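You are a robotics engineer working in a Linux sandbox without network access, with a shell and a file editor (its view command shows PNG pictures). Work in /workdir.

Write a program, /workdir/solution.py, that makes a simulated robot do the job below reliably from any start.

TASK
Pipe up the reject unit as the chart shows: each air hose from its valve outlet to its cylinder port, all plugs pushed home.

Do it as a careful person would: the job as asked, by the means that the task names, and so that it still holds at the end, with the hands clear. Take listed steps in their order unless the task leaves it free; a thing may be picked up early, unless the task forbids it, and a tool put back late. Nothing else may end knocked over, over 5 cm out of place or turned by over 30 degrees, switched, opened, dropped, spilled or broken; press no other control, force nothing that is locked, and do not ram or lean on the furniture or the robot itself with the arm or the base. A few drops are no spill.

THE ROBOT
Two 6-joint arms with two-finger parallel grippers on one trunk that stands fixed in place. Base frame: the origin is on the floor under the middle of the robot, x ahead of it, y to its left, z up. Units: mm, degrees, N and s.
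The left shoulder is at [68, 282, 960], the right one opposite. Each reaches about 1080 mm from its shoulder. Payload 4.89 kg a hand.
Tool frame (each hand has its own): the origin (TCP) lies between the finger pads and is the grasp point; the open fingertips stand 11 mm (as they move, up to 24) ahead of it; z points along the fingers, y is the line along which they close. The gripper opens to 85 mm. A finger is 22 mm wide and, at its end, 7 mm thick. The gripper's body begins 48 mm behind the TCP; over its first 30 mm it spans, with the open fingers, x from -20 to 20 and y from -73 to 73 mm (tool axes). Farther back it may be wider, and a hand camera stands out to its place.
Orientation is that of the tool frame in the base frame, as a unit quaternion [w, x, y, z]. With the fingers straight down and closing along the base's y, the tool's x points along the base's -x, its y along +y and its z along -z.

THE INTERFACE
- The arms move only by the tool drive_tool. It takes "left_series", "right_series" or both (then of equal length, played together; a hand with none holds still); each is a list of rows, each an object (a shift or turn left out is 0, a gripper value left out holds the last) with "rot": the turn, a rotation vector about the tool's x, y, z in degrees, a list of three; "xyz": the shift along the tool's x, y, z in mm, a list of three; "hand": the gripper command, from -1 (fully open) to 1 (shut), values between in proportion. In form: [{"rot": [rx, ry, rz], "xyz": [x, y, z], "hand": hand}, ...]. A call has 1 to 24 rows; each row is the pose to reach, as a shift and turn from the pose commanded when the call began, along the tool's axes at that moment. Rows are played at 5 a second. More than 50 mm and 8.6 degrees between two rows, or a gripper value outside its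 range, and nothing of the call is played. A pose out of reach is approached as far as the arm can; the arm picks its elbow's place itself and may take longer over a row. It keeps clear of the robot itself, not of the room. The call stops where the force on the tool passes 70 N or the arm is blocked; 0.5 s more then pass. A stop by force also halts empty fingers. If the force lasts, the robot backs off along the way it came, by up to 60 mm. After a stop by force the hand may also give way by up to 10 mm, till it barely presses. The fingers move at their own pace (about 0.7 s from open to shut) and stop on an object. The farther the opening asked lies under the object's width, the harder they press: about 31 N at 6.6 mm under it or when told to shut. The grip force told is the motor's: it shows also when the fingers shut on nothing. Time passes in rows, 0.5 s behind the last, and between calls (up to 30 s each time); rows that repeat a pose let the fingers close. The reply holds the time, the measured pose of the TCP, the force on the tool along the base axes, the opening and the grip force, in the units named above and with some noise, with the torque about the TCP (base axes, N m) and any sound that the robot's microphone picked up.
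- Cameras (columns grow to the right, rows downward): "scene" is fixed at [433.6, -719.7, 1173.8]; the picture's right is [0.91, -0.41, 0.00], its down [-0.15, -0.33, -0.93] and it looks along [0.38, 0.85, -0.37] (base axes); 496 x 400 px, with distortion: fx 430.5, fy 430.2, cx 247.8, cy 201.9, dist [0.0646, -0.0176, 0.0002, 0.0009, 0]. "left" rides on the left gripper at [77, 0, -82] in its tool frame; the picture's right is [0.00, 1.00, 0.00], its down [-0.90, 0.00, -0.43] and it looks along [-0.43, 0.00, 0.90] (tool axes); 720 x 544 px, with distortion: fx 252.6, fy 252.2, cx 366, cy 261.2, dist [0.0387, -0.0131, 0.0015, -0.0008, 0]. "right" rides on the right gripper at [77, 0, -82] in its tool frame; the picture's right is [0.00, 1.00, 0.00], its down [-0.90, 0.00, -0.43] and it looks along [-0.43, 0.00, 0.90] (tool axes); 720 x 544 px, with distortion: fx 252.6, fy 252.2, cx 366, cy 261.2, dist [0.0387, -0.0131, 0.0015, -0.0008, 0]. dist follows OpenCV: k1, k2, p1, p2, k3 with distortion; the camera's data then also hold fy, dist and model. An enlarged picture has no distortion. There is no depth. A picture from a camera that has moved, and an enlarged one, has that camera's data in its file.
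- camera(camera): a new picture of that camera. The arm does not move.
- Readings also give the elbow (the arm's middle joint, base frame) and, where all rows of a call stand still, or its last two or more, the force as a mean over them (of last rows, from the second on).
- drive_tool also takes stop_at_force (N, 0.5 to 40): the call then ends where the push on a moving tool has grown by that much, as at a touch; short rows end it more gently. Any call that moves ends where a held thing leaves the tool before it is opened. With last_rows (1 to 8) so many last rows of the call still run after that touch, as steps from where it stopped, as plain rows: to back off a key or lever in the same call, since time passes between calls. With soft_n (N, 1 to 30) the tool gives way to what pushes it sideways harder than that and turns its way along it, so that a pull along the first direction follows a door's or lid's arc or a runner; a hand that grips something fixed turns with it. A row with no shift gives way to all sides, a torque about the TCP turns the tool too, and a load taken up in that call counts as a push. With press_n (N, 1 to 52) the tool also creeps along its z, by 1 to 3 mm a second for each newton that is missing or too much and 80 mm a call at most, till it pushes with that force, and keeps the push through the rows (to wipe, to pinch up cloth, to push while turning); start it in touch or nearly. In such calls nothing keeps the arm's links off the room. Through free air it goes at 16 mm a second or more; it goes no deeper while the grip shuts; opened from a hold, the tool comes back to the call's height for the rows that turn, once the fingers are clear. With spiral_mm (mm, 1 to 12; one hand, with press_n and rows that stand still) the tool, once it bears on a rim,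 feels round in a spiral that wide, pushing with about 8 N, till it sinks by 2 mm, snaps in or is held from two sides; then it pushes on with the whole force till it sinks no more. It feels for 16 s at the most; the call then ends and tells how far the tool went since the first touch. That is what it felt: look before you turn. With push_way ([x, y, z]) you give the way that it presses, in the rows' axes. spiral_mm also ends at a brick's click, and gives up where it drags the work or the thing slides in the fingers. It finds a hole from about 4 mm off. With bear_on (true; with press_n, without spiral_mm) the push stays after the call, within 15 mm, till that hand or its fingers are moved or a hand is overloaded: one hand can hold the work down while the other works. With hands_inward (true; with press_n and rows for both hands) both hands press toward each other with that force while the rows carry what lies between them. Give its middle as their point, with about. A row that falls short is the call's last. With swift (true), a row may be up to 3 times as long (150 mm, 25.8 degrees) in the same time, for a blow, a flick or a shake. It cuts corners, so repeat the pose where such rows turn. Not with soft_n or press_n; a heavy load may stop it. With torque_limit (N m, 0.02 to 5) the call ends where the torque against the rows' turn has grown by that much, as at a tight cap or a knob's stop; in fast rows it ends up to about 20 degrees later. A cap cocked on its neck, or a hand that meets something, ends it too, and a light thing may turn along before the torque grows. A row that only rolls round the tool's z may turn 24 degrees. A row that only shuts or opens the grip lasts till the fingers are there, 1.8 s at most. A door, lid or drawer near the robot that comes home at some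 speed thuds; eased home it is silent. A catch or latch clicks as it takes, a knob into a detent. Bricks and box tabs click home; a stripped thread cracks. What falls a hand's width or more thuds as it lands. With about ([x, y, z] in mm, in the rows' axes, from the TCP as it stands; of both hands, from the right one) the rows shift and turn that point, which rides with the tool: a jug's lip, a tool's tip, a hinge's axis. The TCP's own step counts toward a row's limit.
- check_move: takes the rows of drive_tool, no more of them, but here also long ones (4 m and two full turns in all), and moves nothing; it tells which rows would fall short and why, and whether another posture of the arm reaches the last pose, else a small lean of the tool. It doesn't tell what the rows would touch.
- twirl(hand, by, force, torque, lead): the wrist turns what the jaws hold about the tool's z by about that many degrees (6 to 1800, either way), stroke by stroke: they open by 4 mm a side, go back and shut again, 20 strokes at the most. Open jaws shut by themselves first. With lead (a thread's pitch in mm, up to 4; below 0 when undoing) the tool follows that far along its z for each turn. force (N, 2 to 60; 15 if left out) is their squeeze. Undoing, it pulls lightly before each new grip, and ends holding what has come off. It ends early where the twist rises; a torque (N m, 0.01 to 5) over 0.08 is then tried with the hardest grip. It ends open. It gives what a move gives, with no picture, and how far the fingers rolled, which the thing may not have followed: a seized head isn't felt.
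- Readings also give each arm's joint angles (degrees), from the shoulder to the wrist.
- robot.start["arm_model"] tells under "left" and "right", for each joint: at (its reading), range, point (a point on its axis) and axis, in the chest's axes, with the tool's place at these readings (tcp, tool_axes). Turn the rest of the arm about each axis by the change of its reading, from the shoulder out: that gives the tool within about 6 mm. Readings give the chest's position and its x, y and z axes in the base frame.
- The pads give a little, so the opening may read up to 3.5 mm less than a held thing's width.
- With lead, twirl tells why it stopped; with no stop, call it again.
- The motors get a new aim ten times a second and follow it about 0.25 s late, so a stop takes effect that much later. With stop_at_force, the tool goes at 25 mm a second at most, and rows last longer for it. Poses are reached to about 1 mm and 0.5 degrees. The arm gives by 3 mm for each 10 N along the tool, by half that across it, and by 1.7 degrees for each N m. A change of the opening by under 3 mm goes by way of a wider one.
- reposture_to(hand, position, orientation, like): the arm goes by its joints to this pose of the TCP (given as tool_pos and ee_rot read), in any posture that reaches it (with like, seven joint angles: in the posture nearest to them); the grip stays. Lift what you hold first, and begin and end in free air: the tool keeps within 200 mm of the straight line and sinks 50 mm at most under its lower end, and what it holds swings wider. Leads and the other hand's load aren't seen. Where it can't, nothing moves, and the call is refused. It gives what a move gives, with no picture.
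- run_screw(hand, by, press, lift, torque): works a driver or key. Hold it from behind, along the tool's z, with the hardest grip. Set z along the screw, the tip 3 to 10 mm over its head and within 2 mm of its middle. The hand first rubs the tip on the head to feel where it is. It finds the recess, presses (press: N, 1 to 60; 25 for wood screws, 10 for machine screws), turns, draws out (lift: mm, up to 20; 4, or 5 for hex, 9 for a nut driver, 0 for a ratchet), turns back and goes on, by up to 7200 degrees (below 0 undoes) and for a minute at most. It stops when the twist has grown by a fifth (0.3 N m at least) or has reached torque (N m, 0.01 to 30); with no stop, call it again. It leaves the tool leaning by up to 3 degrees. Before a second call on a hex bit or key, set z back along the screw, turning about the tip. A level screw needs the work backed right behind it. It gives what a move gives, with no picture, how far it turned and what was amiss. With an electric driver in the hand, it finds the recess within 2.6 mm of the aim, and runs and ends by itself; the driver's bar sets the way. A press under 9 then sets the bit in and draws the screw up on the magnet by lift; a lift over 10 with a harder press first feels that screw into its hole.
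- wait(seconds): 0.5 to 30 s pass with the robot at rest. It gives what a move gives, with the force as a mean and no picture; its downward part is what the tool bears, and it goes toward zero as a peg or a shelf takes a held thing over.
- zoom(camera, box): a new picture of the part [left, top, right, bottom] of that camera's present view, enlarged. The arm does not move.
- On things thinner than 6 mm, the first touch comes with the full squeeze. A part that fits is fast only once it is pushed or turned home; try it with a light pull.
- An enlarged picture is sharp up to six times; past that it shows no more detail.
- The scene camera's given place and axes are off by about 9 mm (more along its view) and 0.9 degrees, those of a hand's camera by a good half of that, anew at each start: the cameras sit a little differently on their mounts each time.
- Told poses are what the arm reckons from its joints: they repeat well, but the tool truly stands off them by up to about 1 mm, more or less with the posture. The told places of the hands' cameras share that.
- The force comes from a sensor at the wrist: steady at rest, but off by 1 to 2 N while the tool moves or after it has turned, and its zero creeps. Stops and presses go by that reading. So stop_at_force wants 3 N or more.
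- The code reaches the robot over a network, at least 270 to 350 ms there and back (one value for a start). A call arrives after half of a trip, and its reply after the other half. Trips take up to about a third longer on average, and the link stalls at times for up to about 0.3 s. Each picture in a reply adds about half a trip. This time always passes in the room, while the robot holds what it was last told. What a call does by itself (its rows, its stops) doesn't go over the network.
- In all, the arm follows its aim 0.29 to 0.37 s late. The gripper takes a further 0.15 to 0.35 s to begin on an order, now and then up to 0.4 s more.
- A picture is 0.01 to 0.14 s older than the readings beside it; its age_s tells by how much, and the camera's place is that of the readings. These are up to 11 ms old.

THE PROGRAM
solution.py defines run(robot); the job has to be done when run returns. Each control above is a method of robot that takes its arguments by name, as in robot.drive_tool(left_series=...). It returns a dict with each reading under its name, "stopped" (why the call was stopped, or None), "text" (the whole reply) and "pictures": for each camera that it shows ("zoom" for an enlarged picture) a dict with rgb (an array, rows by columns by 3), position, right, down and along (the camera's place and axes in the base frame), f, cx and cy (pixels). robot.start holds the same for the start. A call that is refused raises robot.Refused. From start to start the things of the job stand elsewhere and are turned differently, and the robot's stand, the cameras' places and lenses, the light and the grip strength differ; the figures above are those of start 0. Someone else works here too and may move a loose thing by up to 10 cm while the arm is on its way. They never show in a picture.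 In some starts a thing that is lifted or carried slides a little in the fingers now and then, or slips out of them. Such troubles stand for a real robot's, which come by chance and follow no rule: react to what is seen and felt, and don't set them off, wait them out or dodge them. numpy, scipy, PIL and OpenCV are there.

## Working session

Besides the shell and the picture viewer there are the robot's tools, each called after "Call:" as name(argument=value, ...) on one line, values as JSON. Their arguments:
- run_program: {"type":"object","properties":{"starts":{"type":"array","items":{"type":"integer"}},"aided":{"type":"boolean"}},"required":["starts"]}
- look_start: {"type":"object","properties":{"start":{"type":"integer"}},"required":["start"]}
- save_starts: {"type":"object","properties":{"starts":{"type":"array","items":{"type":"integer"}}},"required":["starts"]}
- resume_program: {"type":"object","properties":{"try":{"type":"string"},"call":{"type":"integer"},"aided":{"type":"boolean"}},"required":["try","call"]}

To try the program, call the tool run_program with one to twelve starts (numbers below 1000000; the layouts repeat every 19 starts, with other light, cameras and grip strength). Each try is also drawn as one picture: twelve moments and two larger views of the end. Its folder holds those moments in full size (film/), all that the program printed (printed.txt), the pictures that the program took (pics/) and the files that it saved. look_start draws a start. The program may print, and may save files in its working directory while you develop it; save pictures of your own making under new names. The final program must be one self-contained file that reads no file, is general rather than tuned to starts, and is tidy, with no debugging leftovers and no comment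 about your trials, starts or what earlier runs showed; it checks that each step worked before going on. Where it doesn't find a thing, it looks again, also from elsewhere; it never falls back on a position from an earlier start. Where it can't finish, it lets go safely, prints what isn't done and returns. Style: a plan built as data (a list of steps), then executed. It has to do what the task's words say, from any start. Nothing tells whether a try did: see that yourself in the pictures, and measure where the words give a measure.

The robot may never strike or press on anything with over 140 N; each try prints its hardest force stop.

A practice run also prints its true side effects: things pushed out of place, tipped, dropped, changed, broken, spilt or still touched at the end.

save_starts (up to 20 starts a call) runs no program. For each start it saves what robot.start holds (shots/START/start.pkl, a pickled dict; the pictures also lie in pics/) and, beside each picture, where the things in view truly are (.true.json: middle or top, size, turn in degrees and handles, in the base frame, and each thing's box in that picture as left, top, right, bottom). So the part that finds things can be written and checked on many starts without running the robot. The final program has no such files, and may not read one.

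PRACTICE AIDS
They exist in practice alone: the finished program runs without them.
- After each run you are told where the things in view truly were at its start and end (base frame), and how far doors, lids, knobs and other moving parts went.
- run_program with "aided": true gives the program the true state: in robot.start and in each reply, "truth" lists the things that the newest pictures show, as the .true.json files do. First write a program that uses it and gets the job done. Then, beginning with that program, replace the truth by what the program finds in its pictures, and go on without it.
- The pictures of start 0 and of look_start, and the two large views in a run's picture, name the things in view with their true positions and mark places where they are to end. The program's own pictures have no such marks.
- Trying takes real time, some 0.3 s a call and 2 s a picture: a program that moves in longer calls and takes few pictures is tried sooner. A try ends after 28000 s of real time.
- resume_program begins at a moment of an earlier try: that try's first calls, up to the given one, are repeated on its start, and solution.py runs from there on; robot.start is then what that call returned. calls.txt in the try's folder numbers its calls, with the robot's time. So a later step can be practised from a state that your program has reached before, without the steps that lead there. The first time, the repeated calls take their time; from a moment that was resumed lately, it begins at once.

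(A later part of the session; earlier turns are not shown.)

```bash
cd /workdir; cat src/d_plug.py src/e_grip.py src/z_dev.py
```

```text
# ---------------------------------------------------------------- plugs and hoses

def plug_axes(plug):
    along, across = direction(plug[3], plug[4]), direction(plug[3] + 90)
    return np.column_stack([along, across, np.cross(along, across)])


def seated_plug(unit, port):
    return np.r_[unit.ports[port] - BARREL * unit.inward, unit.heading, 0.0]


def inside_outline(view, plug, rings, pixels):
    """How deep pixels lie within the outline of the solid through `rings` (place on the plug's axis, radius)."""
    angles = np.linspace(0, 2 * np.pi, 16, endpoint=False)
    own = np.vstack([np.column_stack([np.full(16, place), radius * np.cos(angles), radius * np.sin(angles)])
                     for place, radius in rings])
    corners = view.project(plug[:3] + own @ plug_axes(plug).T)
    corners = corners[cv2.convexHull(corners.astype(np.float32), returnPoints=False).ravel()]
    edges = np.roll(corners, -1, axis=0) - corners
    normals = edges[:, ::-1] * (-1, 1) / (np.linalg.norm(edges, axis=1, keepdims=True) + 1e-9)
    depth = (pixels @ normals.T - np.sum(corners * normals, axis=1)).min(axis=1)
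    return depth if len(corners) > 2 else depth - 1e3


def fit_plug(views, colour, guess, slack, fixtures=()):
    """Fit a plug's outline to the views. Gives its pose, how well its barrel is filled and the misfit.

    `slack` tells how far the pose may differ from the guess: along, across, up, in heading and in pitch.
    `fixtures` are known solids (pose, rings) whose pixels tell nothing.
    """
    barrel = ((BARREL, PLUG_RADIUS), (-BARREL, PLUG_RADIUS))
    tail = ((-BARREL, 4.0), (-PLUG_END, 2.8), (-PLUG_END - 10, HOSE_RADIUS))
    patches = []
    for view in views:
        if not view.covers(guess[:3], margin=12):
            continue
        scale = view.focal[0] / ((guess[:3] - view.place) @ view.axes[:, 2])
        span = np.arange(-45 * scale, 45 * scale, max(1.0, 0.6 * scale))
        pixels = np.round(np.stack(np.meshgrid(span, span), -1).reshape(-1, 2) + view.project(guess[:3]))
        pixels = pixels[np.all((pixels >= 0) & (pixels < view.size), axis=1)]
        pixels = pixels[inside_outline(view, guess, ((38, 16), (-38, 16)), pixels) > 0]
        for solid in fixtures:
            pixels = pixels[inside_outline(view, *solid, pixels) < -scale]
        column, row = pixels.astype(int).T
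        patches.append((view, pixels, scale, np.maximum(view.tints[colour], view.tints[BRASS])[row, column]))

    def pose(change):
        change = change * slack
        return np.r_[guess[:3] + plug_axes(guess) @ change[:3], guess[3:] + change[3:]]

    def errors(change, softness):
        plug, misses = pose(change), [change]
        for view, pixels, scale, seen in patches:
            depth = np.maximum(inside_outline(view, plug, barrel, pixels), inside_outline(view, plug, tail, pixels))
            misses.append(0.5 + 0.5 * np.tanh(depth / (softness * scale)) - seen)
        return np.concatenate(misses)

    found = np.zeros(5)
    for softness in (2.0, 0.6):
        result = least_squares(errors, found, args=(softness,), ftol=1e-4, max_nfev=25)
        found = result.x
    inner = [seen[inside_outline(view, pose(found), barrel, pixels) > 0.5 * scale]
             for view, pixels, scale, seen in patches]
    fills = [seen.mean() for seen in inner if len(seen) > 40]
    return pose(found), float(np.mean(fills)) if fills else 0.0, result.cost


class BenchMap:
    """What some views show of the bench in front of the unit, as seen from straight above."""

    def __init__(self, views, unit, taken_ports):
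        self.views, self.unit = views, unit
        self.grid = plane_grid(unit.point(0, 0, PLUG_RADIUS), unit.leftward, unit.inward,
                               np.arange(-620.0, 621.0), np.arange(-300.0, 90.0))
        self.fixtures = [(seated_plug(unit, port), ((BARREL, PORT_RADIUS), (BARREL + PORT_LENGTH, PORT_RADIUS)))
                         for port in range(len(PORT_PLACES))]
        self.fixtures += [(seated_plug(unit, port), ((BARREL, PLUG_RADIUS), (-BARREL, PLUG_RADIUS), (-PLUG_END, 3)))
                          for port in taken_ports]
        depth, along, _ = np.moveaxis(unit.local(self.grid), -1, 0)
        open_bench = (depth < 6) | (np.abs(along) > UNIT_HALF_LENGTH)
        self.masks = [{colour: (view.sample(tint, self.grid) > 0.4) & open_bench for colour, tint in view.tints.items()}
                      for view in views]

    def hose(self, colour):
        """Points of the bench that a hose covers; specks, such as the brass of other plugs, are left out."""
        parts = blobs(np.any([masks[colour] for masks in self.masks], axis=0), 220)
        column, row = np.vstack([np.zeros((0, 2), int), *parts]).T
        return self.grid[row, column]

    def clutter(self, pose, rings):
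        """Coloured points near a plug or a piece of hose that are no part of it."""
        found = []
        for view, masks in zip(self.views, self.masks):
            points = self.grid[np.any(list(masks.values()), axis=0)]
            points = points[np.linalg.norm(points - pose[:3], axis=1) < 60]
            found.append(points[inside_outline(view, pose, rings, view.project(points)) < 0])
        return np.vstack(found)

    def plugs(self, colour):
        """The loose plugs of this colour, the clearest first."""
        found, tried = [], []
        disc = cv2.getStructuringElement(cv2.MORPH_ELLIPSE, (9, 9))
        for masks in self.masks:
            for blob in blobs(cv2.morphologyEx(masks[colour].astype(np.uint8), cv2.MORPH_OPEN, disc), 110):
                points = self.grid[blob[:, 1], blob[:, 0]]
                middle, axis = points.mean(axis=0), long_axis(points[:, :2])
                if any(np.linalg.norm(middle - place) < 10 for place in tried):
                    continue
                plug, fill = self.fit(colour, np.r_[middle, heading_of(axis), 0.0])
                if fill > 0.7 and self.share(plug, colour) > 0.5:
                    if all(np.linalg.norm(plug[:3] - place) > 12 for place in tried):
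                        found.append((fill, plug))
                    tried.append(plug[:3])
        return [plug for _, plug in sorted(found, key=lambda item: -item[0])]

    def fit(self, colour, guess):
        """The best fit of a plug that lies at about this place, whichever way it points."""
        slack = np.array([10, 10, 0.1, 30, 0.1])
        fits = [fit_plug(self.views, colour, guess + [0, 0, 0, swing, 0], slack, self.fixtures)
                for swing in (0, 180, 90, -90)]
        plug, fill, _ = min(fits, key=lambda fit: fit[2])
        plug[3] = wrap(plug[3])
        return plug, fill

    def share(self, plug, colour):
        """How much of a plug's sleeve shows this colour."""
        sleeve = plug[:3] + np.linspace(-8, 3, 12)[:, None] * direction(plug[3])
        return max(view.sample(view.tints[colour], sleeve + 3 * UP).mean() for view in self.views)

    def shortfall(self, colour, port):
        """How far a plug of this colour stands out of a port, measured from the port's foot; None if there is none."""
        home = seated_plug(self.unit, port)
        plug, fill, _ = fit_plug(self.views, colour, home, np.array([6, 1, 0.01, 2, 0.01]), self.fixtures)
        depth, along, _ = self.unit.local(plug[:3])
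        if fill < 0.7 or self.share(plug, colour) < 0.5 or abs(along - PORT_PLACES[port]) > 4:
            return None
        ridge = np.array([self.unit.point(PORT_LENGTH + step, PORT_PLACES[port], PORT_HEIGHT + PORT_RADIUS - 1)
                          for step in np.linspace(-4, 4, 81)])
        foot = 8 * np.mean([view.sample(view.vivid, ridge) for view in self.views]) - 4
        return foot - BARREL - depth

    def lies_flat(self, colour, place):
        """Whether all views agree that this colour is at a place, as they do only for what lies on the bench."""
        near = np.linalg.norm(self.grid[::2, ::2] - place, axis=2) < 8
        return all(masks[colour][::2, ::2][near].any()
                   for view, masks in zip(self.views, self.masks) if view.covers(place))

    def stretches(self, colour):
        """Short pieces of a hose, each posed like a plug, once for either way along it."""
        points = self.hose(colour)
        tree, found = cKDTree(points), []
        for point in points[np.unique(np.round(points[:, :2] / 10), axis=0, return_index=True)[1]]:
            near = points[tree.query_ball_point(point, 12)]
            if len(near) > 50:
                middle, axis = near.mean(axis=0), long_axis(near[:, :2])
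                if np.std((near - middle)[:, :2] @ (-axis[1], axis[0])) < 2.2:
                    found += [np.r_[middle, heading_of(way), 0.0] for way in (axis, -axis)]
        return found


# ---------------------------------------------------------------- grips

@dataclass(frozen=True)
class Part:
    """A kind of thing to grip: rings (place, radius) round it, the hand's tilts by preference, its width's range."""
    outline: tuple
    tilts: tuple
    widths: tuple


PLUG = Part(((18, 9.5), (-17, 9.5), (-42, 7)), (25.0, 35.0, 15.0, 0.0), (11.0, 15.5))
HOSE = Part(((24, 9), (-24, 9)), (0.0, 15.0, 25.0), (1.2, 9.0))


@dataclass
class Grip:
    """A hand's pose round a plug or a piece of hose; once the fingers are shut, how the hand holds it."""
    side: str
    pose: np.ndarray
    target: np.ndarray
    gap: float
    merit: float

    def pose_for(self, place, heading):
        """The pose of a hand with this heading that holds the thing level at `place`."""
        pose = np.r_[place, heading, self.pose[4]]
        return shifted(pose, -hand_axes(pose) @ ((self.target[:3] - self.pose[:3]) @ hand_axes(self.pose)))


def pose_on_bench(place, bench, heading, tilt):
    """The hand's pose with the fingertips on either side of `place` and just touching the bench."""
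    pose = np.r_[place[:2], bench + FINGER_HALF_WIDTH * np.sin(np.radians(tilt)), heading, tilt]
    return shifted(pose, -FINGERTIP * hand_axes(pose)[:, 2])


def hand_shell(gap):
    """Points on the outside of the fingers, their links, the gripper's body and the camera, in tool axes."""
    half = gap / 2
    levels = (-150, -85, -66, -33, -22, -16, -6, 19, FINGERTIP)
    outer_links = ((45, 38, 12, 11, 11, 11, 11, 11, 11),
                   (45, 66, 66, half + 32, half + 32, half + 23, half + 17, half + 14, half + 8))
    inner_links = ((45, 38, 20, 20, 20, 16, 11, 11, 11), (45, 38, 38) + (half + 14,) * 5 + (half + 8,))
    run = np.linspace(-1, 1, 15)
    rim = np.array([(a, b) for a in (-1, 1) for b in run] + [(a, b) for a in run[::3] for b in (-1, 1)])
    shell = [np.column_stack([rim * (np.interp(z, levels, xs), np.interp(z, levels, ys)), np.full(len(rim), z)])
             for z in np.arange(FINGERTIP, -150, -5.0) for xs, ys in (outer_links, inner_links)]
    camera = CAMERA_ON_HAND + (5, 0, -10) + np.array(list(itertools.product((-1, -0.5, 0, 0.5, 1), repeat=3))) * 26
    return np.vstack([*shell, camera])


SHELLS = {gap: hand_shell(gap) for gap in APPROACH_GAPS}


def room_from_unit(unit, taken_ports, pose, gap):
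    """How far a hand that comes straight down to this pose stays from the unit and the plugs in it."""
    boxes = [((PORT_LENGTH, -UNIT_HALF_LENGTH, -50), (90, UNIT_HALF_LENGTH, 88)),
             ((PORT_LENGTH + 4, -255, -50), (90, 255, 115)),
             ((4, -UNIT_HALF_LENGTH, -50), (90, UNIT_HALF_LENGTH, 12)), ((110, -330, -50), (400, 330, 280))]
    for port, along in enumerate(PORT_PLACES):
        front = -45 if port in taken_ports else 0
        boxes.append(((front, along - PORT_RADIUS, -50), (20, along + PORT_RADIUS, PORT_HEIGHT + PORT_RADIUS)))
    points = unit.local(pose[:3] + SHELLS[gap] @ hand_axes(pose).T)
    return min(np.linalg.norm(points - np.clip(points, low, high), axis=1).min() for low, high in boxes)


def room_from_clutter(clutter, target, gap):
    """How far the fingertips and the space between them stay from these points; below zero, how many are in."""
    offsets = np.abs((clutter - target[:3]) @ plug_axes(target))[:, :2]
    distances = np.linalg.norm(np.maximum(offsets - (FINGER_HALF_WIDTH + 1, gap / 2 + 7), 0), axis=1)
    return min(distances.min(initial=10.0), 10.0) - np.sum(distances == 0) / 5


def pose_above(unit, target, heading):
    """The hand's pose from which its camera looks straight down on a thing on the bench."""
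    return pose_for_camera(np.r_[target[:2], unit.bench + 235], heading, 10.0)


def hand_headings(heading):
    """The ways for the wrist to get to a heading, the shorter first."""
    heading = wrap(heading)
    return [heading, heading - np.copysign(360, heading)] if abs(heading) > 130 else [heading]


import glob, time, traceback
np.set_printoptions(precision=1, suppress=True, linewidth=250)
_S = {"t": 0.0, "n": 0, "truth": {}, "robot": None}
def note(*a):
    pics = sorted(glob.glob("pics/*.png"))
    with open("log.txt", "a") as f:
        print("[%d t%.0f p%s]" % (_S["n"], _S["t"], pics[-1][5:8] if pics else ""), *[str(x).replace("array", "").replace("np.float64", "") for x in a], file=f)
def _plugs(colour):
    return [t for t in _S["truth"].get(colour, [])]
def truth(colour, unit):
    return "T" + " ".join("(%.0f %.0f %.0f h%.0f t%d)" % (*unit.local(np.array(t["centre"])), wrap(t["yaw"] + 90), t["tilt"]) for t in _plugs(colour))
def versus(colour, plug):
    T = _plugs(colour)
    if not T: return "(%.1f %.1f %.1f h%.1f p%.1f)" % tuple(plug)
    t = min(T, key=lambda t: np.linalg.norm(t["centre"] - plug[:3]))
    return "(%.1f %.1f %.1f h%.0f p%.0f/%d)" % (*((plug[:3] - t["centre"]) @ plug_axes(plug)), wrap(plug[3] - t["yaw"] - 90), plug[4], t["tilt"] - 90)
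def snap(tag, job, port):
    if "truth" in _S["robot"].start:
        p = seated_plug(job.unit, port); p[:3] -= (STAND_OFF + 9) * job.unit.inward
        job.rig.look_at(job.held.side, p[:3], 38)
        note("in hand", versus(next(c for c in job.chart if port in job.chart[c]), p))
class _Proxy:
    def __init__(s, r): s._r = r; s.start = r.start; s.Refused = r.Refused
    def __getattr__(s, name):
        def call(**kw):
            _S["n"] += 1
            r = getattr(s._r, name)(**kw)
            _S["t"] = r.get("time_s", _S["t"])
            if r.get("pictures") and r.get("truth"):
                for c in HUES:
                    T = [t for t in r["truth"] if t["name"] == c + " hose plug"]
                    if T: _S["truth"][c] = T
            if name == "drive_tool":
                F = max(np.linalg.norm(r[k + "_force"]) for k in SIDES)
                if F > (25 if 'press_n' in kw else 10) or (r.get("heard") and "snap" not in str(r["heard"])) or (r["stopped"] and not ({"stop_at_force", "press_n"} & set(kw))):
                    note("!!", "F%.0f" % F, r.get("heard"), r["stopped"])
            return r
        return call
_run = run
def run(robot):
    _S["robot"] = _Proxy(robot); t = time.time()
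    _run(_S["robot"])
    note("real", round(time.time() - t), "cpu", round(time.process_time()))
```

```bash
cd /workdir; cat src/c_view.py; cat w/build.py w/maps.py w/lib.py w/res.py
```

```text
# ---------------------------------------------------------------- pictures

def camera_axes(picture):
    return np.column_stack([picture["right"], picture["down"], picture["along"]])


class View:
    """A picture with its camera, corrected by the error of the camera's mount (shift, turn)."""

    def __init__(self, picture, side, mount):
        self.side = side
        self.told_place = np.array(picture["position"], float)
        self.told_axes = camera_axes(picture)
        self.focal = np.array([picture["f"], picture.get("fy", picture["f"])])
        self.middle = np.array([picture["cx"], picture["cy"]])
        self.lens = np.array(picture.get("dist", np.zeros(5)), float)
        self.remount(mount)

        rgb = cv2.GaussianBlur(np.array(picture["rgb"], np.float32), (0, 0), 0.7)
        self.grey = rgb.mean(axis=2)
        self.size = np.array(self.grey.shape[::-1])
        lit = rgb[::4, ::4][self.grey[::4, ::4] >= np.median(self.grey)] + 1
        rgb /= np.median(lit / lit.mean(axis=1, keepdims=True), axis=0)
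        hue, saturation, value = cv2.split(cv2.cvtColor(rgb, cv2.COLOR_RGB2HSV))
        self.strength = saturation * value / (value + 25)
        self.vivid = np.clip((self.strength - 0.19) / 0.2, 0, 1)
        self.tints = {colour: self.vivid * (np.abs(wrap(hue - middle)) < width)
                      for colour, (middle, width) in HUES.items()}

    def remount(self, mount):
        self.place = self.told_place + self.told_axes @ mount[:3]
        self.axes = self.told_axes @ turn(mount[3:])

    def project(self, points):
        """Pixels of points; those behind the camera or far to its side fall outside the picture."""
        local = (np.asarray(points, float) - self.place) @ self.axes
        x, y = np.moveaxis(local[..., :2] / np.maximum(local[..., 2:], 1.0), -1, 0)
        k1, k2, p1, p2, k3 = self.lens
        r2 = x * x + y * y
        radial = 1 + r2 * (k1 + r2 * (k2 + r2 * k3))
        bent = np.stack([x * radial + 2 * p1 * x * y + p2 * (r2 + 2 * x * x),
                         y * radial + 2 * p2 * x * y + p1 * (r2 + 2 * y * y)], axis=-1)
        return np.where(r2[..., None] < 3.6, bent * self.focal + self.middle, -1000.0)

    def rays(self, pixels):
        matrix = np.array([[self.focal[0], 0, self.middle[0]], [0, self.focal[1], self.middle[1]], [0, 0, 1]])
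        flat = cv2.undistortPoints(np.array(pixels, float).reshape(-1, 1, 2), matrix, self.lens).reshape(-1, 2)
        return np.column_stack([flat, np.ones(len(flat))]) @ self.axes.T

    def covers(self, points, margin=3):
        pixels = self.project(points)
        return np.all((pixels > margin) & (pixels < self.size - 1 - margin), axis=-1)

    def sample(self, image, points):
        """What one of this view's images holds at a list or grid of points."""
        pixels = self.project(points).astype(np.float32)
        grid = pixels if pixels.ndim == 3 else pixels[None]
        return cv2.remap(image, grid, None, cv2.INTER_LINEAR).reshape(pixels.shape[:-1])


def plane_grid(origin, right, down, columns, rows):
    return origin + columns[None, :, None] * right + rows[:, None, None] * down


def blobs(mask, least_area):
    """The connected parts of a mask, each as an array of (column, row)."""
    count, labels, stats, _ = cv2.connectedComponentsWithStats(mask.astype(np.uint8))
    found = []
    for label in range(1, count):
        left, top, width, height, area = stats[label]
        if area >= least_area:
            found.append(np.argwhere(labels[top:top + height, left:left + width] == label)[:, ::-1] + (left, top))
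    return found


def long_axis(points):
    return np.linalg.eigh(np.cov(points.T))[1][:, -1]


# ---------------------------------------------------------------- the unit

class Unit:
    """The reject unit: origin amid its port faces; x into the ports, y along their row to the left, z up."""

    def __init__(self, origin, heading):
        self.origin, self.heading = np.array(origin, float), float(heading)
        self.inward, self.leftward = direction(heading), direction(heading + 90)
        self.axes = np.column_stack([self.inward, self.leftward, UP])
        self.ports = self.origin + PORT_PLACES[:, None] * self.leftward
        self.bench = self.origin[2] - PORT_HEIGHT

    def point(self, depth, along, height):
        """The point at this depth behind the port faces, place along their row and height over the bench."""
        return self.origin + self.axes @ [depth, along, height - PORT_HEIGHT]

    def local(self, points):
        return (points - self.origin) @ self.axes + PORT_HEIGHT * UP


def find_unit(views):
    """The level row of eight brass blobs with the ports' spacing, roughly; None if there is none."""
    spots = [np.array([b.mean(axis=0) for b in blobs(view.tints[BRASS] > 0.5, 25)]).reshape(-1, 2) for view in views]
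    seen = [(view, found) for view, found in zip(views, spots) if len(found)]
    span = PORT_PLACES[OUTLETS[0]] - PORT_PLACES[OUTLETS[-1]]
    best, best_score = None, 0.0
    for view, found in seen:
        slopes = [ray / -ray[2] for ray in view.rays(found) if ray[2] < -0.2]
        for first, last in itertools.permutations(slopes, 2):
            row = first - last
            if row[1] <= abs(row[0]):
                continue
            middle = view.place + (first + last) / 2 * span / np.linalg.norm(row)
            unit = Unit(middle, np.degrees(np.arctan2(-row[0], row[1])))
            misses = np.array([cKDTree(there).query(other.project(unit.ports))[0]
                               * np.abs((unit.ports - other.place) @ other.axes[:, 2]) / other.focal[0]
                               for other, there in seen])
            score = np.clip(1 - misses / 25, 0, 1).sum()
            if score > best_score and np.sum(misses.min(axis=0) < 14) >= len(PORT_PLACES) - 1:
                best, best_score = Unit(middle - unit.inward * PORT_LENGTH / 2, unit.heading), score
    return best


def find_bore(view, unit, port, within):
    """The pixel of a port's bore, a colourless disc in a brass ring, near where it is expected; or None."""
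    step, ring = 0.25, 8.0
    sight = view.place - unit.ports[port]
    facing = -sight @ unit.inward / np.linalg.norm(sight)
    span = np.arange(-within - ring, within + ring + step / 2, step)
    grid = plane_grid(unit.ports[port], -unit.leftward, -UP, span, span)
    if facing < 0.45 or not view.covers(grid).all():
        return None
    own = np.arange(-ring, ring + step / 2, step)
    radius = np.hypot(*np.meshgrid(own, own))
    bore, brass = radius < BORE_RADIUS, (radius >= BORE_RADIUS) & (radius < ring - 0.5)
    pattern = (brass / brass.sum() - bore / bore.sum()).astype(np.float32)
    face = view.sample(view.strength, grid)
    _, contrast, _, (column, row) = cv2.minMaxLoc(cv2.matchTemplate(face, pattern, cv2.TM_CCORR))
    rim = face[row:row + len(own), column:column + len(own)][np.abs(radius - 6.8) < 0.5]
    if contrast < 0.15 or rim.min() < 0.25:
        return None
    return view.project(grid[row + len(own) // 2, column + len(own) // 2])


def calibrate(views, unit):
    """The unit's pose and the cameras' mounts that fit the bores in all views, and how many each hand saw."""
    spread = np.tile([3.5, 3.5, 7.0, 0.5, 0.5, 0.5], len(SIDES))
    state = np.r_[unit.origin, unit.heading, np.zeros(len(spread))]

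    def unpack(values):
        mounts = dict(zip(SIDES, values[4:].reshape(-1, 6)))
        for view in views:
            view.remount(mounts[view.side])
        return Unit(values[:3], values[3]), mounts

    def errors(values):
        guess, _ = unpack(values)
        misses = [(view.project(guess.ports[port]) - pixel) / 0.5 for view, port, pixel in sights]
        return np.concatenate([*misses, values[4:] / spread])

    for within in (12, 6, 3):
        sights = [(view, port, pixel) for view in views for port in range(len(PORT_PLACES))
                  if (pixel := find_bore(view, unit, port, within)) is not None]
        state = least_squares(errors, state, loss="soft_l1", f_scale=2.0).x
        unit, mounts = unpack(state)
    return unit, mounts, {side: sum(view.side == side for view, _, _ in sights) for side in SIDES}


# ---------------------------------------------------------------- the chart

def lettering(patch):
    """The dark marks that lie wholly within a patch of label, from left to right."""
    patch = np.clip(patch, 0, 255).astype(np.uint8)
    paper = np.percentile(patch, 80)
    ink = patch < (paper + np.percentile(patch, 3)) / 2
    last = np.array(patch.shape[::-1]) - 1
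    marks = [mark for mark in blobs(ink, 30)
             if mark.min() > 0 and np.all(mark.max(axis=0) < last) and np.ptp(mark[:, 1]) > 0.35 * len(patch)]
    if not marks:
        raise Setback("a label shows no lettering")
    return sorted(marks, key=lambda mark: mark[:, 0].mean())


def shape_of(marks):
    """Marks as a vector of unit length, so that a dot product tells how alike two texts are."""
    points = np.vstack(marks)
    points = points - points.min(axis=0)
    bitmap = np.zeros(points.max(axis=0)[::-1] + 1, np.float32)
    bitmap[points[:, 1], points[:, 0]] = 1
    bitmap = cv2.GaussianBlur(cv2.resize(bitmap, (64, 32), interpolation=cv2.INTER_AREA), (0, 0), 1.2).ravel()
    return (bitmap - bitmap.mean()) / (bitmap.std() * np.sqrt(bitmap.size) + 1e-9)


def read_labels(views, unit):
    """The shapes of each port's label: (number,) at an outlet, (cylinder's name, letter) at a cylinder."""
    def read(depth, along, height, half_width, half_height):
        grid = plane_grid(unit.point(depth, along, height), -unit.leftward, -UP,
                          np.arange(-half_width, half_width, 0.3), np.arange(-half_height, half_height, 0.3))
        view = views["left" if along > 0 else "right"]
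        return shape_of(lettering(view.sample(view.grey, grid)))

    labels = {port: (read(PORT_LENGTH, along, 71, 9, 9.6),) for port, along in enumerate(PORT_PLACES)}
    for ports in CYLINDERS:
        name = read(38, PORT_PLACES[list(ports)].mean(), 94, 40, 11)
        labels.update({port: (name, *labels[port]) for port in ports})
    return labels


def chart_bars(view, unit):
    """The chart's coloured bars from the top down, as (colour, pixels of the left and right end)."""
    bars = []
    for colour in HUES:
        behind = []
        for blob in blobs(view.tints[colour] > 0.5, 60):
            ray = view.rays(blob.mean(axis=0))[0]
            if unit.local(view.place + ray * (view.place[2] - unit.bench) / max(-ray[2], 0.01))[0] > 120:
                behind.append(blob)
        if not behind:
            raise Setback(f"the chart's {colour} line is not in sight")
        bar = max(behind, key=len)
        middle, axis = bar.mean(axis=0), long_axis(bar)
        ends = middle + np.percentile((bar - middle) @ axis, [0.5, 99.5])[:, None] * axis
        rays = view.rays(ends)
        rays /= np.linalg.norm(rays, axis=1, keepdims=True)
        bars.append((rays[:, 2].mean(), colour, ends[np.argsort(-rays @ unit.leftward)]))
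    return [bar[1:] for bar in sorted(bars, key=lambda bar: -bar[0])]


def read_chart(view, unit, labels):
    """For each hose its (outlet, cylinder port), by matching the chart's lettering to the unit's labels."""
    length, pitch = 300.0, 85.0
    bars = chart_bars(view, unit)
    flat = np.array([(end, row * pitch) for row in range(len(bars)) for end in (0.0, length)])
    mapping = cv2.findHomography(flat, np.vstack([ends for _, ends in bars]))[0]
    if mapping is None:
        raise Setback("the chart's lines make no table")

    def marks(row, start, end):
        grid = np.stack(np.meshgrid(np.arange(start * length, end * length),
                                    np.arange((row - 0.37) * pitch, (row + 0.37) * pitch)), -1)
        pixels = cv2.perspectiveTransform(grid, mapping).astype(np.float32)
        return lettering(cv2.remap(view.grey, pixels, None, cv2.INTER_LINEAR))

    def match(texts, ports):
        likeness = np.array([[np.mean([a @ b for a, b in zip(text, labels[port])]) for port in ports]
                             for text in texts])
        rows, columns = linear_sum_assignment(-likeness)
        note("likeness", likeness[rows, columns].round(2), np.sort(likeness, axis=1)[:, -2].round(2))  #DEV
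        if likeness[rows, columns].min() < 0.55:
            raise Setback("the chart's lettering does not match the unit's labels")
        return [ports[column] for column in columns]

    numbers = [(shape_of(marks(row, -0.25, -0.03)),) for row in range(len(bars))]
    names = [marks(row, 1.03, 1.72) for row in range(len(bars))]
    if min(map(len, names)) < 2:
        raise Setback("a cylinder port on the chart is not legible")
    names = [(shape_of(name[:-1]), shape_of(name[-1:])) for name in names]
    pairs = zip(match(numbers, OUTLETS), match(names, sum(CYLINDERS, ())))
    return {colour: pair for (colour, _), pair in zip(bars, pairs)}

import sys,re
s=''.join(open(f'/workdir/src/{n}.py').read() for n in ['a_head','c_view','d_plug','b_motion','e_grip','f_job','g_plan'])
if sys.argv[1:2]==['final']:
    s=''.join(l for l in s.splitlines(True) if '#DEV' not in l).replace('#FINAL ','')
else:
    s+=open('/workdir/src/z_dev.py').read()
    for extra in sys.argv[1:]: s+=open(extra).read()
open('/workdir/solution.py','w').write(s)
compile(s,'solution.py','exec')
# usage: maps.py run [first last step] -> w/m.png ; rectified surveys
exec(open('/workdir/w/lib.py').read())
import re
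def maps(run):
    run=glob.glob(f'/workdir/runs/{run}')[0];L=open(run+'/log.txt').read()
    l=[l for l in L.splitlines() if '] unit' in l][-1];n=[float(x) for x in re.findall(r'-?\d+\.\d*(?:e-?\d+)?',l.split('unit')[1])]
    u=Unit(n[:3],n[3]);m={'left':np.array(n[4:10]),'right':np.array(n[10:16])};ims=[]
    F=sorted(glob.glob(run+'/pics/*_left.png')+glob.glob(run+'/pics/*_right.png'))
    marks=[re.search(r' p(\d+)\]',l).group(1) for l in L.splitlines() if '] survey' in l or '] room' in l]
    g=plane_grid(u.point(0,0,5),-u.leftward,-u.inward,np.arange(-570,570,2.2),np.arange(-50,270,2.2))
    for a,b in zip(F,F[1:]):
        if os.path.basename(b)[:3] in marks and 'right' in b:
            im=np.zeros(g.shape,np.uint8)
            for k,f in (('left',a),('right',b)):
                p=loadpic(f);v=View(p,k,m[k]);x=np.dstack([v.sample(cv2.GaussianBlur(p['rgb'][...,c].copy(),(0,0),.6),g) for c in (2,1,0)])
                sel=u.local(g)[...,1]*SIDES[k]>0; im[sel]=x[sel]
            cv2.putText(im,run.split('start')[1]+' p'+os.path.basename(b)[:3],(3,12),0,0.42,(0,255,255),1);ims.append(im)
    return ims
ims=[]
for a in sys.argv[1:]:
    run,*sl=a.split('@');x=maps(run)
    ims+=eval('x[%s]'%sl[0]) if sl else x
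while len(ims)%3: ims.append(ims[0]*0)
cv2.imwrite('/workdir/w/m.png',np.vstack([np.hstack(ims[i:i+3]) for i in range(0,len(ims),3)]))
import pickle,glob,time,json,os,sys
exec(''.join(open(f'/workdir/src/{n}.py').read() for n in ['a_head','c_view','d_plug','b_motion','e_grip','f_job'] if os.path.exists(f'/workdir/src/{n}.py')))
np.set_printoptions(precision=2,suppress=True,linewidth=200)
def note(*a): print(*a)
def loadpic(path):
    path=path.replace('.png','');p=json.load(open(path+'.json'));p['rgb']=cv2.imread(path+'.png')[...,::-1].copy();return p
class Fake:
    start=pickle.load(open('/workdir/shots/0/start.pkl','rb'))

def resumed(robot, run, seated=()):
    import re, pickle
    l=[l for l in open(f'/workdir/runs/{run}/log.txt').read().splitlines() if '] unit' in l][-1]
    n=[float(x) for x in re.findall(r'-?\d+\.\d*(?:e-?\d+)?',l.split('unit')[1])]
    now = robot.start
    robot.start = dict(pickle.load(open('/workdir/shots/%d/start.pkl' % (int(run.split('start')[1]) % 19), 'rb')), **({"truth": []} if "truth" in now else {}))
    job = Job(robot); job.rig.reply = now
    job.unit = Unit(n[:3], n[3]); job.rig.mounts = {'left': np.array(n[4:10]), 'right': np.array(n[10:16])}
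    job.chart = {'red': (2, 0), 'yellow': (3, 6), 'blue': (4, 1), 'green': (5, 7)}; job.seated = set(seated)
    return job
def holding(job, side):
    pose = job.rig.pose(side)
    ideal = pose_on_bench(np.zeros(3), 0.8, pose[3], pose[4])
    job.held = Grip(side, pose, np.r_[pose[:3] - ideal[:3] + direction(pose[3]) + 7 * UP, pose[3], 0], 28, 0)
    return job.held
```

```bash
cd /workdir; cat runs/014_start11/log.txt | cut -c1-260
```

```text
[12 t15 p014] unit [812.7 -50.1 788.9] 0.2311400307271938 {'left': ([ 1.7,  2.4,  4.3, -0.6, -0. , -0.2]), 'right': ([-0.2, -4.1, -2. ,  0.3,  0.9, -0.2])} {'left': 19, 'right': 17}
[18 t22 p021] likeness [0.9 1.  0.9 1. ] [0.4 0.4 0.4 0.4]
[18 t22 p021] likeness [1.  1.  0.9 1. ] [0.7 0.6 0.6 0.6]
[18 t22 p021] chart {'red': (2, 0), 'yellow': (3, 6), 'blue': (4, 1), 'green': (5, 7)}
[21 t26 p025] room ['T(-82 51 6 h-102 t90) (-40 42 6 h-102 t90)', 'T(-124 128 6 h-93 t90) (-80 124 6 h-93 t90)', 'T(-168 -148 6 h123 t90) (-131 -122 6 h125 t89)', 'T(-65 -99 6 h60 t90) (-30 -127 6 h56 t89)']
[23 t32 p028] hose yellow left [-95.9 322.2] [-3.5  0. ] 28.0 31
[28 t42 p028] touch True -1.1 raised 0.0 gap 3.1 24.9
[28 t42 p028] stow yellow -99 198 -150.0 180.0
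[28 t42 p028] route 5
[36 t65 p045] room ['T(-82 51 6 h-102 t90) (-40 42 6 h-102 t90)', 'T(-208 552 9 h2 t102) (-208 501 8 h-34 t97)', 'T(-168 -148 6 h123 t90) (-131 -122 6 h125 t89)', 'T(-65 -99 6 h60 t90) (-30 -127 6 h56 t89)']
[38 t70 p048] hose green right [ -48.5 -301.6] [10.8  0. ] 28.0 32
[43 t81 p048] touch True -0.7 raised 0.0 gap 3.1 24.8
[43 t81 p048] stow green -122 -181 -150.0 -180.0
[43 t81 p048] route 7
[45 t91 p048] !! F15 None None
[46 t96 p048] !! F15 None None
[47 t98 p048] !! F15 None None
[48 t100 p048] !! F15 None None
[49 t104 p048] !! F11 None None
[52 t108 p067] room ['T(-82 51 6 h-102 t90) (-40 42 6 h-102 t90)', 'T(-208 552 9 h2 t102) (-208 501 8 h-34 t97)', 'T(-99 -516 6 h-87 t90) (-168 -529 6 h-87 t90)', 'T(-74 -97 7 h-108 t95) (-51 -113 6 h-137 t90)']
[54 t115 p070] hose blue right [-167.3 -269.7] [-13.7   0. ] 28.0 29
[59 t125 p070] touch True -0.2 raised 0.0 gap 3.7 25.0
[59 t125 p070] stow blue -101 -164 -45.0 -180.0
[59 t125 p070] route 6
[61 t134 p070] !! F11 None None
[62 t139 p070] !! F12 None None
[63 t140 p070] !! F12 None None
[64 t142 p070] !! F13 None None
[68 t150 p088] room ['T(-82 51 6 h-102 t90) (-40 42 6 h-102 t90)', 'T(-208 552 9 h2 t102) (-208 501 8 h-34 t97)', 'T(-100 -516 6 h-87 t90) (-168 -528 6 h-89 t90)', 'T(-91 -488 6 h98 t90) (-25 -512 6 h91 t90)']
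[70 t157 p091] hose red left [-25.9 239.9] [ 7.4 15. ] 28.0 29
[75 t169 p091] touch True -0.3 raised 0.0 gap 2.7 24.6
[75 t169 p091] stow red -44 131 -45.0 180.0
[75 t169 p091] route 5
[83 t192 p107] room ['T(-23 498 6 h69 t90) (-38 509 6 h66 t90)', 'T(-208 552 9 h2 t102) (-208 501 8 h-34 t97)', 'T(-100 -516 6 h-87 t90) (-168 -528 6 h-89 t90)', 'T(-91 -488 6 h98 t90) (-25 -512 6 h91 t90)']
[86 t194 p110] survey blue [([ -91., -489.,  -98.]), ([ -24., -507.,  -88.])] T(-91 -488 6 h98 t90) (-25 -512 6 h91 t90)
[90 t206 p115] pick right tilt 25.0 gap 28.0 merit 36.1 fill 0.97 top (-0.7 -0.5 0.9 h-180 p-0/0) both (-0.4 -0.5 0.8 h-180 p2/0)
[94 t214 p115] touch True -0.0 raised 0.0 gap 13.9 24.8
[97 t224 p124] in hand (-1.2 0.7 0.9 h-179 p0/1)
[98 t227 p124] felt [-7.6  0.4 -1.3]
[99 t231 p124] press [-15.    1.7   0.1] [788.  -74.8 808.4] True 1
[105 t239 p133] survey blue [([ -91., -318.,  -70.])] T(-91 -319 6 h110 t90) (-13 -25 47 h-180 t90)
[109 t250 p138] pick right tilt 25.0 gap 28.0 merit 36.1 fill 0.96 top (-0.4 -0.3 0.9 h-180 p-0/0) both (-0.1 -0.2 0.0 h-180 p3/0)
[113 t259 p138] touch True -0.1 raised 0.0 gap 13.9 24.9
[116 t268 p146] in hand (0.1 -0.3 -0.1 h-180 p0/0)
[117 t272 p146] felt [-5.8  0.4 -0.1]
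[118 t276 p146] press [-15.8  -2.7   0.8] [789.6 110.4 809. ] True 2
[124 t284 p155] survey yellow [([-210.,  553.,   21.]), ([-211.,  502.,  -29.])] T(-208 552 9 h2 t102) (-208 501 8 h-34 t97)
[128 t294 p160] pick left tilt 25.0 gap 28.0 merit 36.1 fill 1.0 top (-0.5 -0.6 -1.1 h1 p0/7) both (-0.2 -0.5 0.8 h1 p7/7)
[132 t303 p160] touch True 0.2 raised 0.0 gap 13.9 25.1
[135 t312 p168] in hand (-1.4 -0.3 -2.1 h0 p0/7)
[136 t315 p168] felt [-9.   0.   0.2]
[137 t319 p168] press [-15.1   2.1   1.1] [778.7 -25.4 809.5] True 2
[139 t329 p168] spiral [ 2.1  0.  -2.2] stopped in row 16 (left hand): it sank and bears again, or is held from two sides; the commanded pose is now the measured one
[140 t334 p168] press [-15.    2.5   1.3] [789.6 -25.3 807.2] True 3
[146 t342 p180] survey yellow [] T(-258 53 -180 h-111 t2) (-13 25 47 h1 t91)
[149 t347 p184] survey yellow [] T(-258 53 -180 h-111 t2) (-13 25 47 h1 t91)
[152 t353 p187] survey yellow [] T(-258 53 -180 h-111 t2) (-13 25 47 h1 t91)
[152 t353 p187] blocked no plug of it is seen lying free
[154 t360 p189] hose yellow left [-226.4   61.8] [-5.1  0. ] 28.0 27
[159 t371 p189] touch True -0.1 raised 0.0 gap 2.7 24.6
[159 t371 p189] lay [-135. -105.    7.] -61.69924423399363 140
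[159 t371 p189] route 7
[160 t376 p189] !! F2 pop None
[166 t388 p203] survey yellow [([-179., -165.,  -77.]), ([-136., -181.,  -71.])] T(-179 -167 6 h-77 t90) (-134 -183 6 h-69 t90)
[170 t399 p207] pick right tilt 25.0 gap 28.0 merit 36.1 fill 0.99 top (-0.3 0.2 0.9 h0 p-0/0) both (-0.1 0.1 -0.5 h0 p8/0)
[174 t407 p207] touch True -0.3 raised 0.0 gap 13.9 25.2
[176 t412 p214] in hand (1.4 0.7 -0.1 h1 p0/0)
[177 t416 p214] felt [-6.   0.3 -0.1]
[178 t420 p214] press [-15.7  -0.1   1.5] [ 789.8 -209.7  808.8] True 4
[184 t428 p222] survey red [([-31., 497., -73.])] T(-23 498 6 h69 t90) (-38 509 6 h66 t90)
[186 t432 p224] hose red left [-95.7 315.6] [-5.8  0. ] 28.0 28
[191 t442 p224] touch True 0.1 raised 0.0 gap 3.7 24.7
[191 t442 p224] stow red -60 432 -45.0 0.0
[191 t442 p224] route 7
[198 t458 p238] survey red [([-90., 513.,  97.]), ([-16., 499.,  92.])] T(-15 501 6 h92 t90) (-90 515 6 h97 t90)
[202 t470 p242] pick left tilt 25.0 gap 28.0 merit 33.6 fill 0.94 top (-1.3 1.1 0.9 h0 p0/0) both (-1.3 1.2 -0.4 h1 p9/0)
[206 t478 p242] touch True -0.1 raised 0.0 gap 13.9 25.5
[209 t487 p250] in hand (-1.6 -1.3 0.9 h-1 p0/0)
[210 t490 p250] felt [-6.3  0.1 -0.9]
[211 t494 p250] press [-15.    1.5   3.3] [787.9  25.  808. ] True 5
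[217 t502 p258] survey red [([-138.,  363.,   87.])] T(-12 75 47 h0 t90) (-137 365 6 h87 t90)
[221 t514 p263] pick left tilt 25.0 gap 28.0 merit 36.1 fill 0.94 top (-1.6 1.0 0.9 h0 p-0/0) both (-1.4 0.9 -0.2 h0 p6/0)
[225 t523 p263] touch True -0.1 raised 0.0 gap 13.6 24.5
[227 t528 p269] in hand (-0.2 -0.3 -1.1 h-1 p0/0)
[228 t531 p269] felt [-5.4 -0.4  0.1]
[229 t535 p269] press [-14.    2.1   1. ] [786.6 189.7 808.7] True 6
[235 t542 p278] survey green [([-167., -528.,  -88.]), ([ -97., -513.,  -82.])] T(-98 -513 6 h-83 t90) (-168 -528 6 h-88 t90)
[239 t553 p282] pick right tilt 25.0 gap 28.0 merit 36.1 fill 0.98 top (-0.2 -0.2 0.9 h0 p0/0) both (0.1 -0.1 -0.2 h0 p6/0)
[243 t562 p282] touch True 0.1 raised 0.0 gap 13.6 24.7
[246 t571 p290] in hand (0.0 0.7 0.9 h0 p0/0)
[247 t574 p290] felt [-5.4  0.6 -1.3]
[248 t579 p290] press [-13.6   1.5   1.3] [ 789.4 -124.5  808.5] True 7
[254 t586 p298] survey green [([-169., -369.,  -93.])] T(-13 -75 47 h0 t91) (-170 -369 6 h-93 t90)
[258 t597 p303] pick right tilt 25.0 gap 28.0 merit 36.1 fill 0.96 top (-0.5 -0.0 0.9 h1 p0/0) both (-0.0 -0.2 -0.5 h0 p5/0)
[262 t606 p303] touch True 0.0 raised 0.0 gap 13.9 24.1
[264 t611 p309] in hand (0.7 0.7 -0.1 h0 p0/0)
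[265 t614 p309] felt [-6.3  0.6 -0.4]
[267 t623 p309] press [-18.9   1.2   1.4] [ 790.3 -289.4  808.5] False 8
[269 t626 p309] !! F1 pop None
[269 t626 p309] SETBACK plug the green hose into its cylinder port the plug did not snap into its port
[269 t626 p309] route 7
[275 t639 p321] shortfalls {7: None}
[278 t642 p324] survey green [([-105., -240.,  147.])] T(-13 -75 47 h0 t90) (-96 -245 7 h-46 t85)
[278 t642 p324] blocked no plug of it is seen lying free
[280 t649 p326] hose green right [-136.  -203.7] [-46.5   0. ] 28.0 27
[285 t660 p326] touch True -0.1 raised 0.0 gap 2.7 24.7
[285 t660 p326] lay [ -60. -300.    7.] -57.20046872738079 47.69465362149811
[285 t660 p326] route 7
[291 t672 p338] survey green [([ -52., -306.,  -56.])] T(-13 -75 47 h0 t90) (-54 -306 8 h-57 t83)
[295 t683 p342] pick right tilt 25.0 gap 28.0 merit 36.1 fill 0.91 top (0.3 0.3 -1.1 h3 p-0/-7) both (0.2 0.3 -2.5 h2 p9/-7)
[299 t691 p342] touch True -0.1 raised 0.0 gap 13.9 24.6
[301 t695 p348] in hand (0.7 0.7 -1.1 h3 p0/-8)
[302 t699 p348] felt [-6.   0.4  0.1]
[303 t703 p348] press [-13.2   0.5   1.4] [ 785.6 -289.9  809.4] True 8
[305 t717 p348] spiral [ 1.4  2.1 -1.6] stopped in row 16 (right hand): it sank and bears again, or is held from two sides; the commanded pose is now the measured one
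[306 t721 p348] press [-17.   -1.7   2.2] [ 789.9 -288.   807.8] True 9
[312 t729 p360] shortfalls {0: (0.1), 1: (0.2), 2: (0.4), 3: None, 4: (0.4), 5: (0.1), 6: (0.4), 7: (-0.2)}
[315 t734 p363] room ['T(-12 75 47 h0 t90) (-12 240 47 h1 t89)', 'T(-13 -160 47 h0 t90) (-116 -257 6 h-93 t90)', 'T(-13 -75 47 h0 t90) (-14 -239 48 h-2 t88)', 'T(-12 160 47 h-180 t89) (-13 -25 47 h-180 t91)']
[317 t738 p365] shortfalls {3: None}
[320 t741 p369] survey yellow [([-115., -257.,  -93.])] T(-13 -160 47 h0 t90) (-116 -257 6 h-93 t90)
[324 t756 p373] pick right tilt 25.0 gap 28.0 merit 36.1 fill 1.0 top (0.0 -0.4 0.9 h-0 p0/0) both (-0.1 -0.4 1.7 h-0 p-5/0)
[328 t764 p373] touch True -0.3 raised 0.0 gap 13.9 25.0
[330 t770 p379] in hand (0.6 -0.3 1.9 h0 p0/0)
[331 t774 p379] felt [-5.2  0.7 -1. ]
[332 t778 p379] press [-16.7  -2.8   4.1] [788.9 -24.4 808.7] True 10
[338 t787 p388] shortfalls {0: (0.2), 1: (0.3), 2: (0.5), 3: (0.7), 4: (0.4), 5: (0.1), 6: (0.5), 7: (-0.1)}
[339 t793 p388] END {0, 1, 2, 3, 4, 5, 6, 7} set()
[339 t793 p388] real 1116 cpu 73
```

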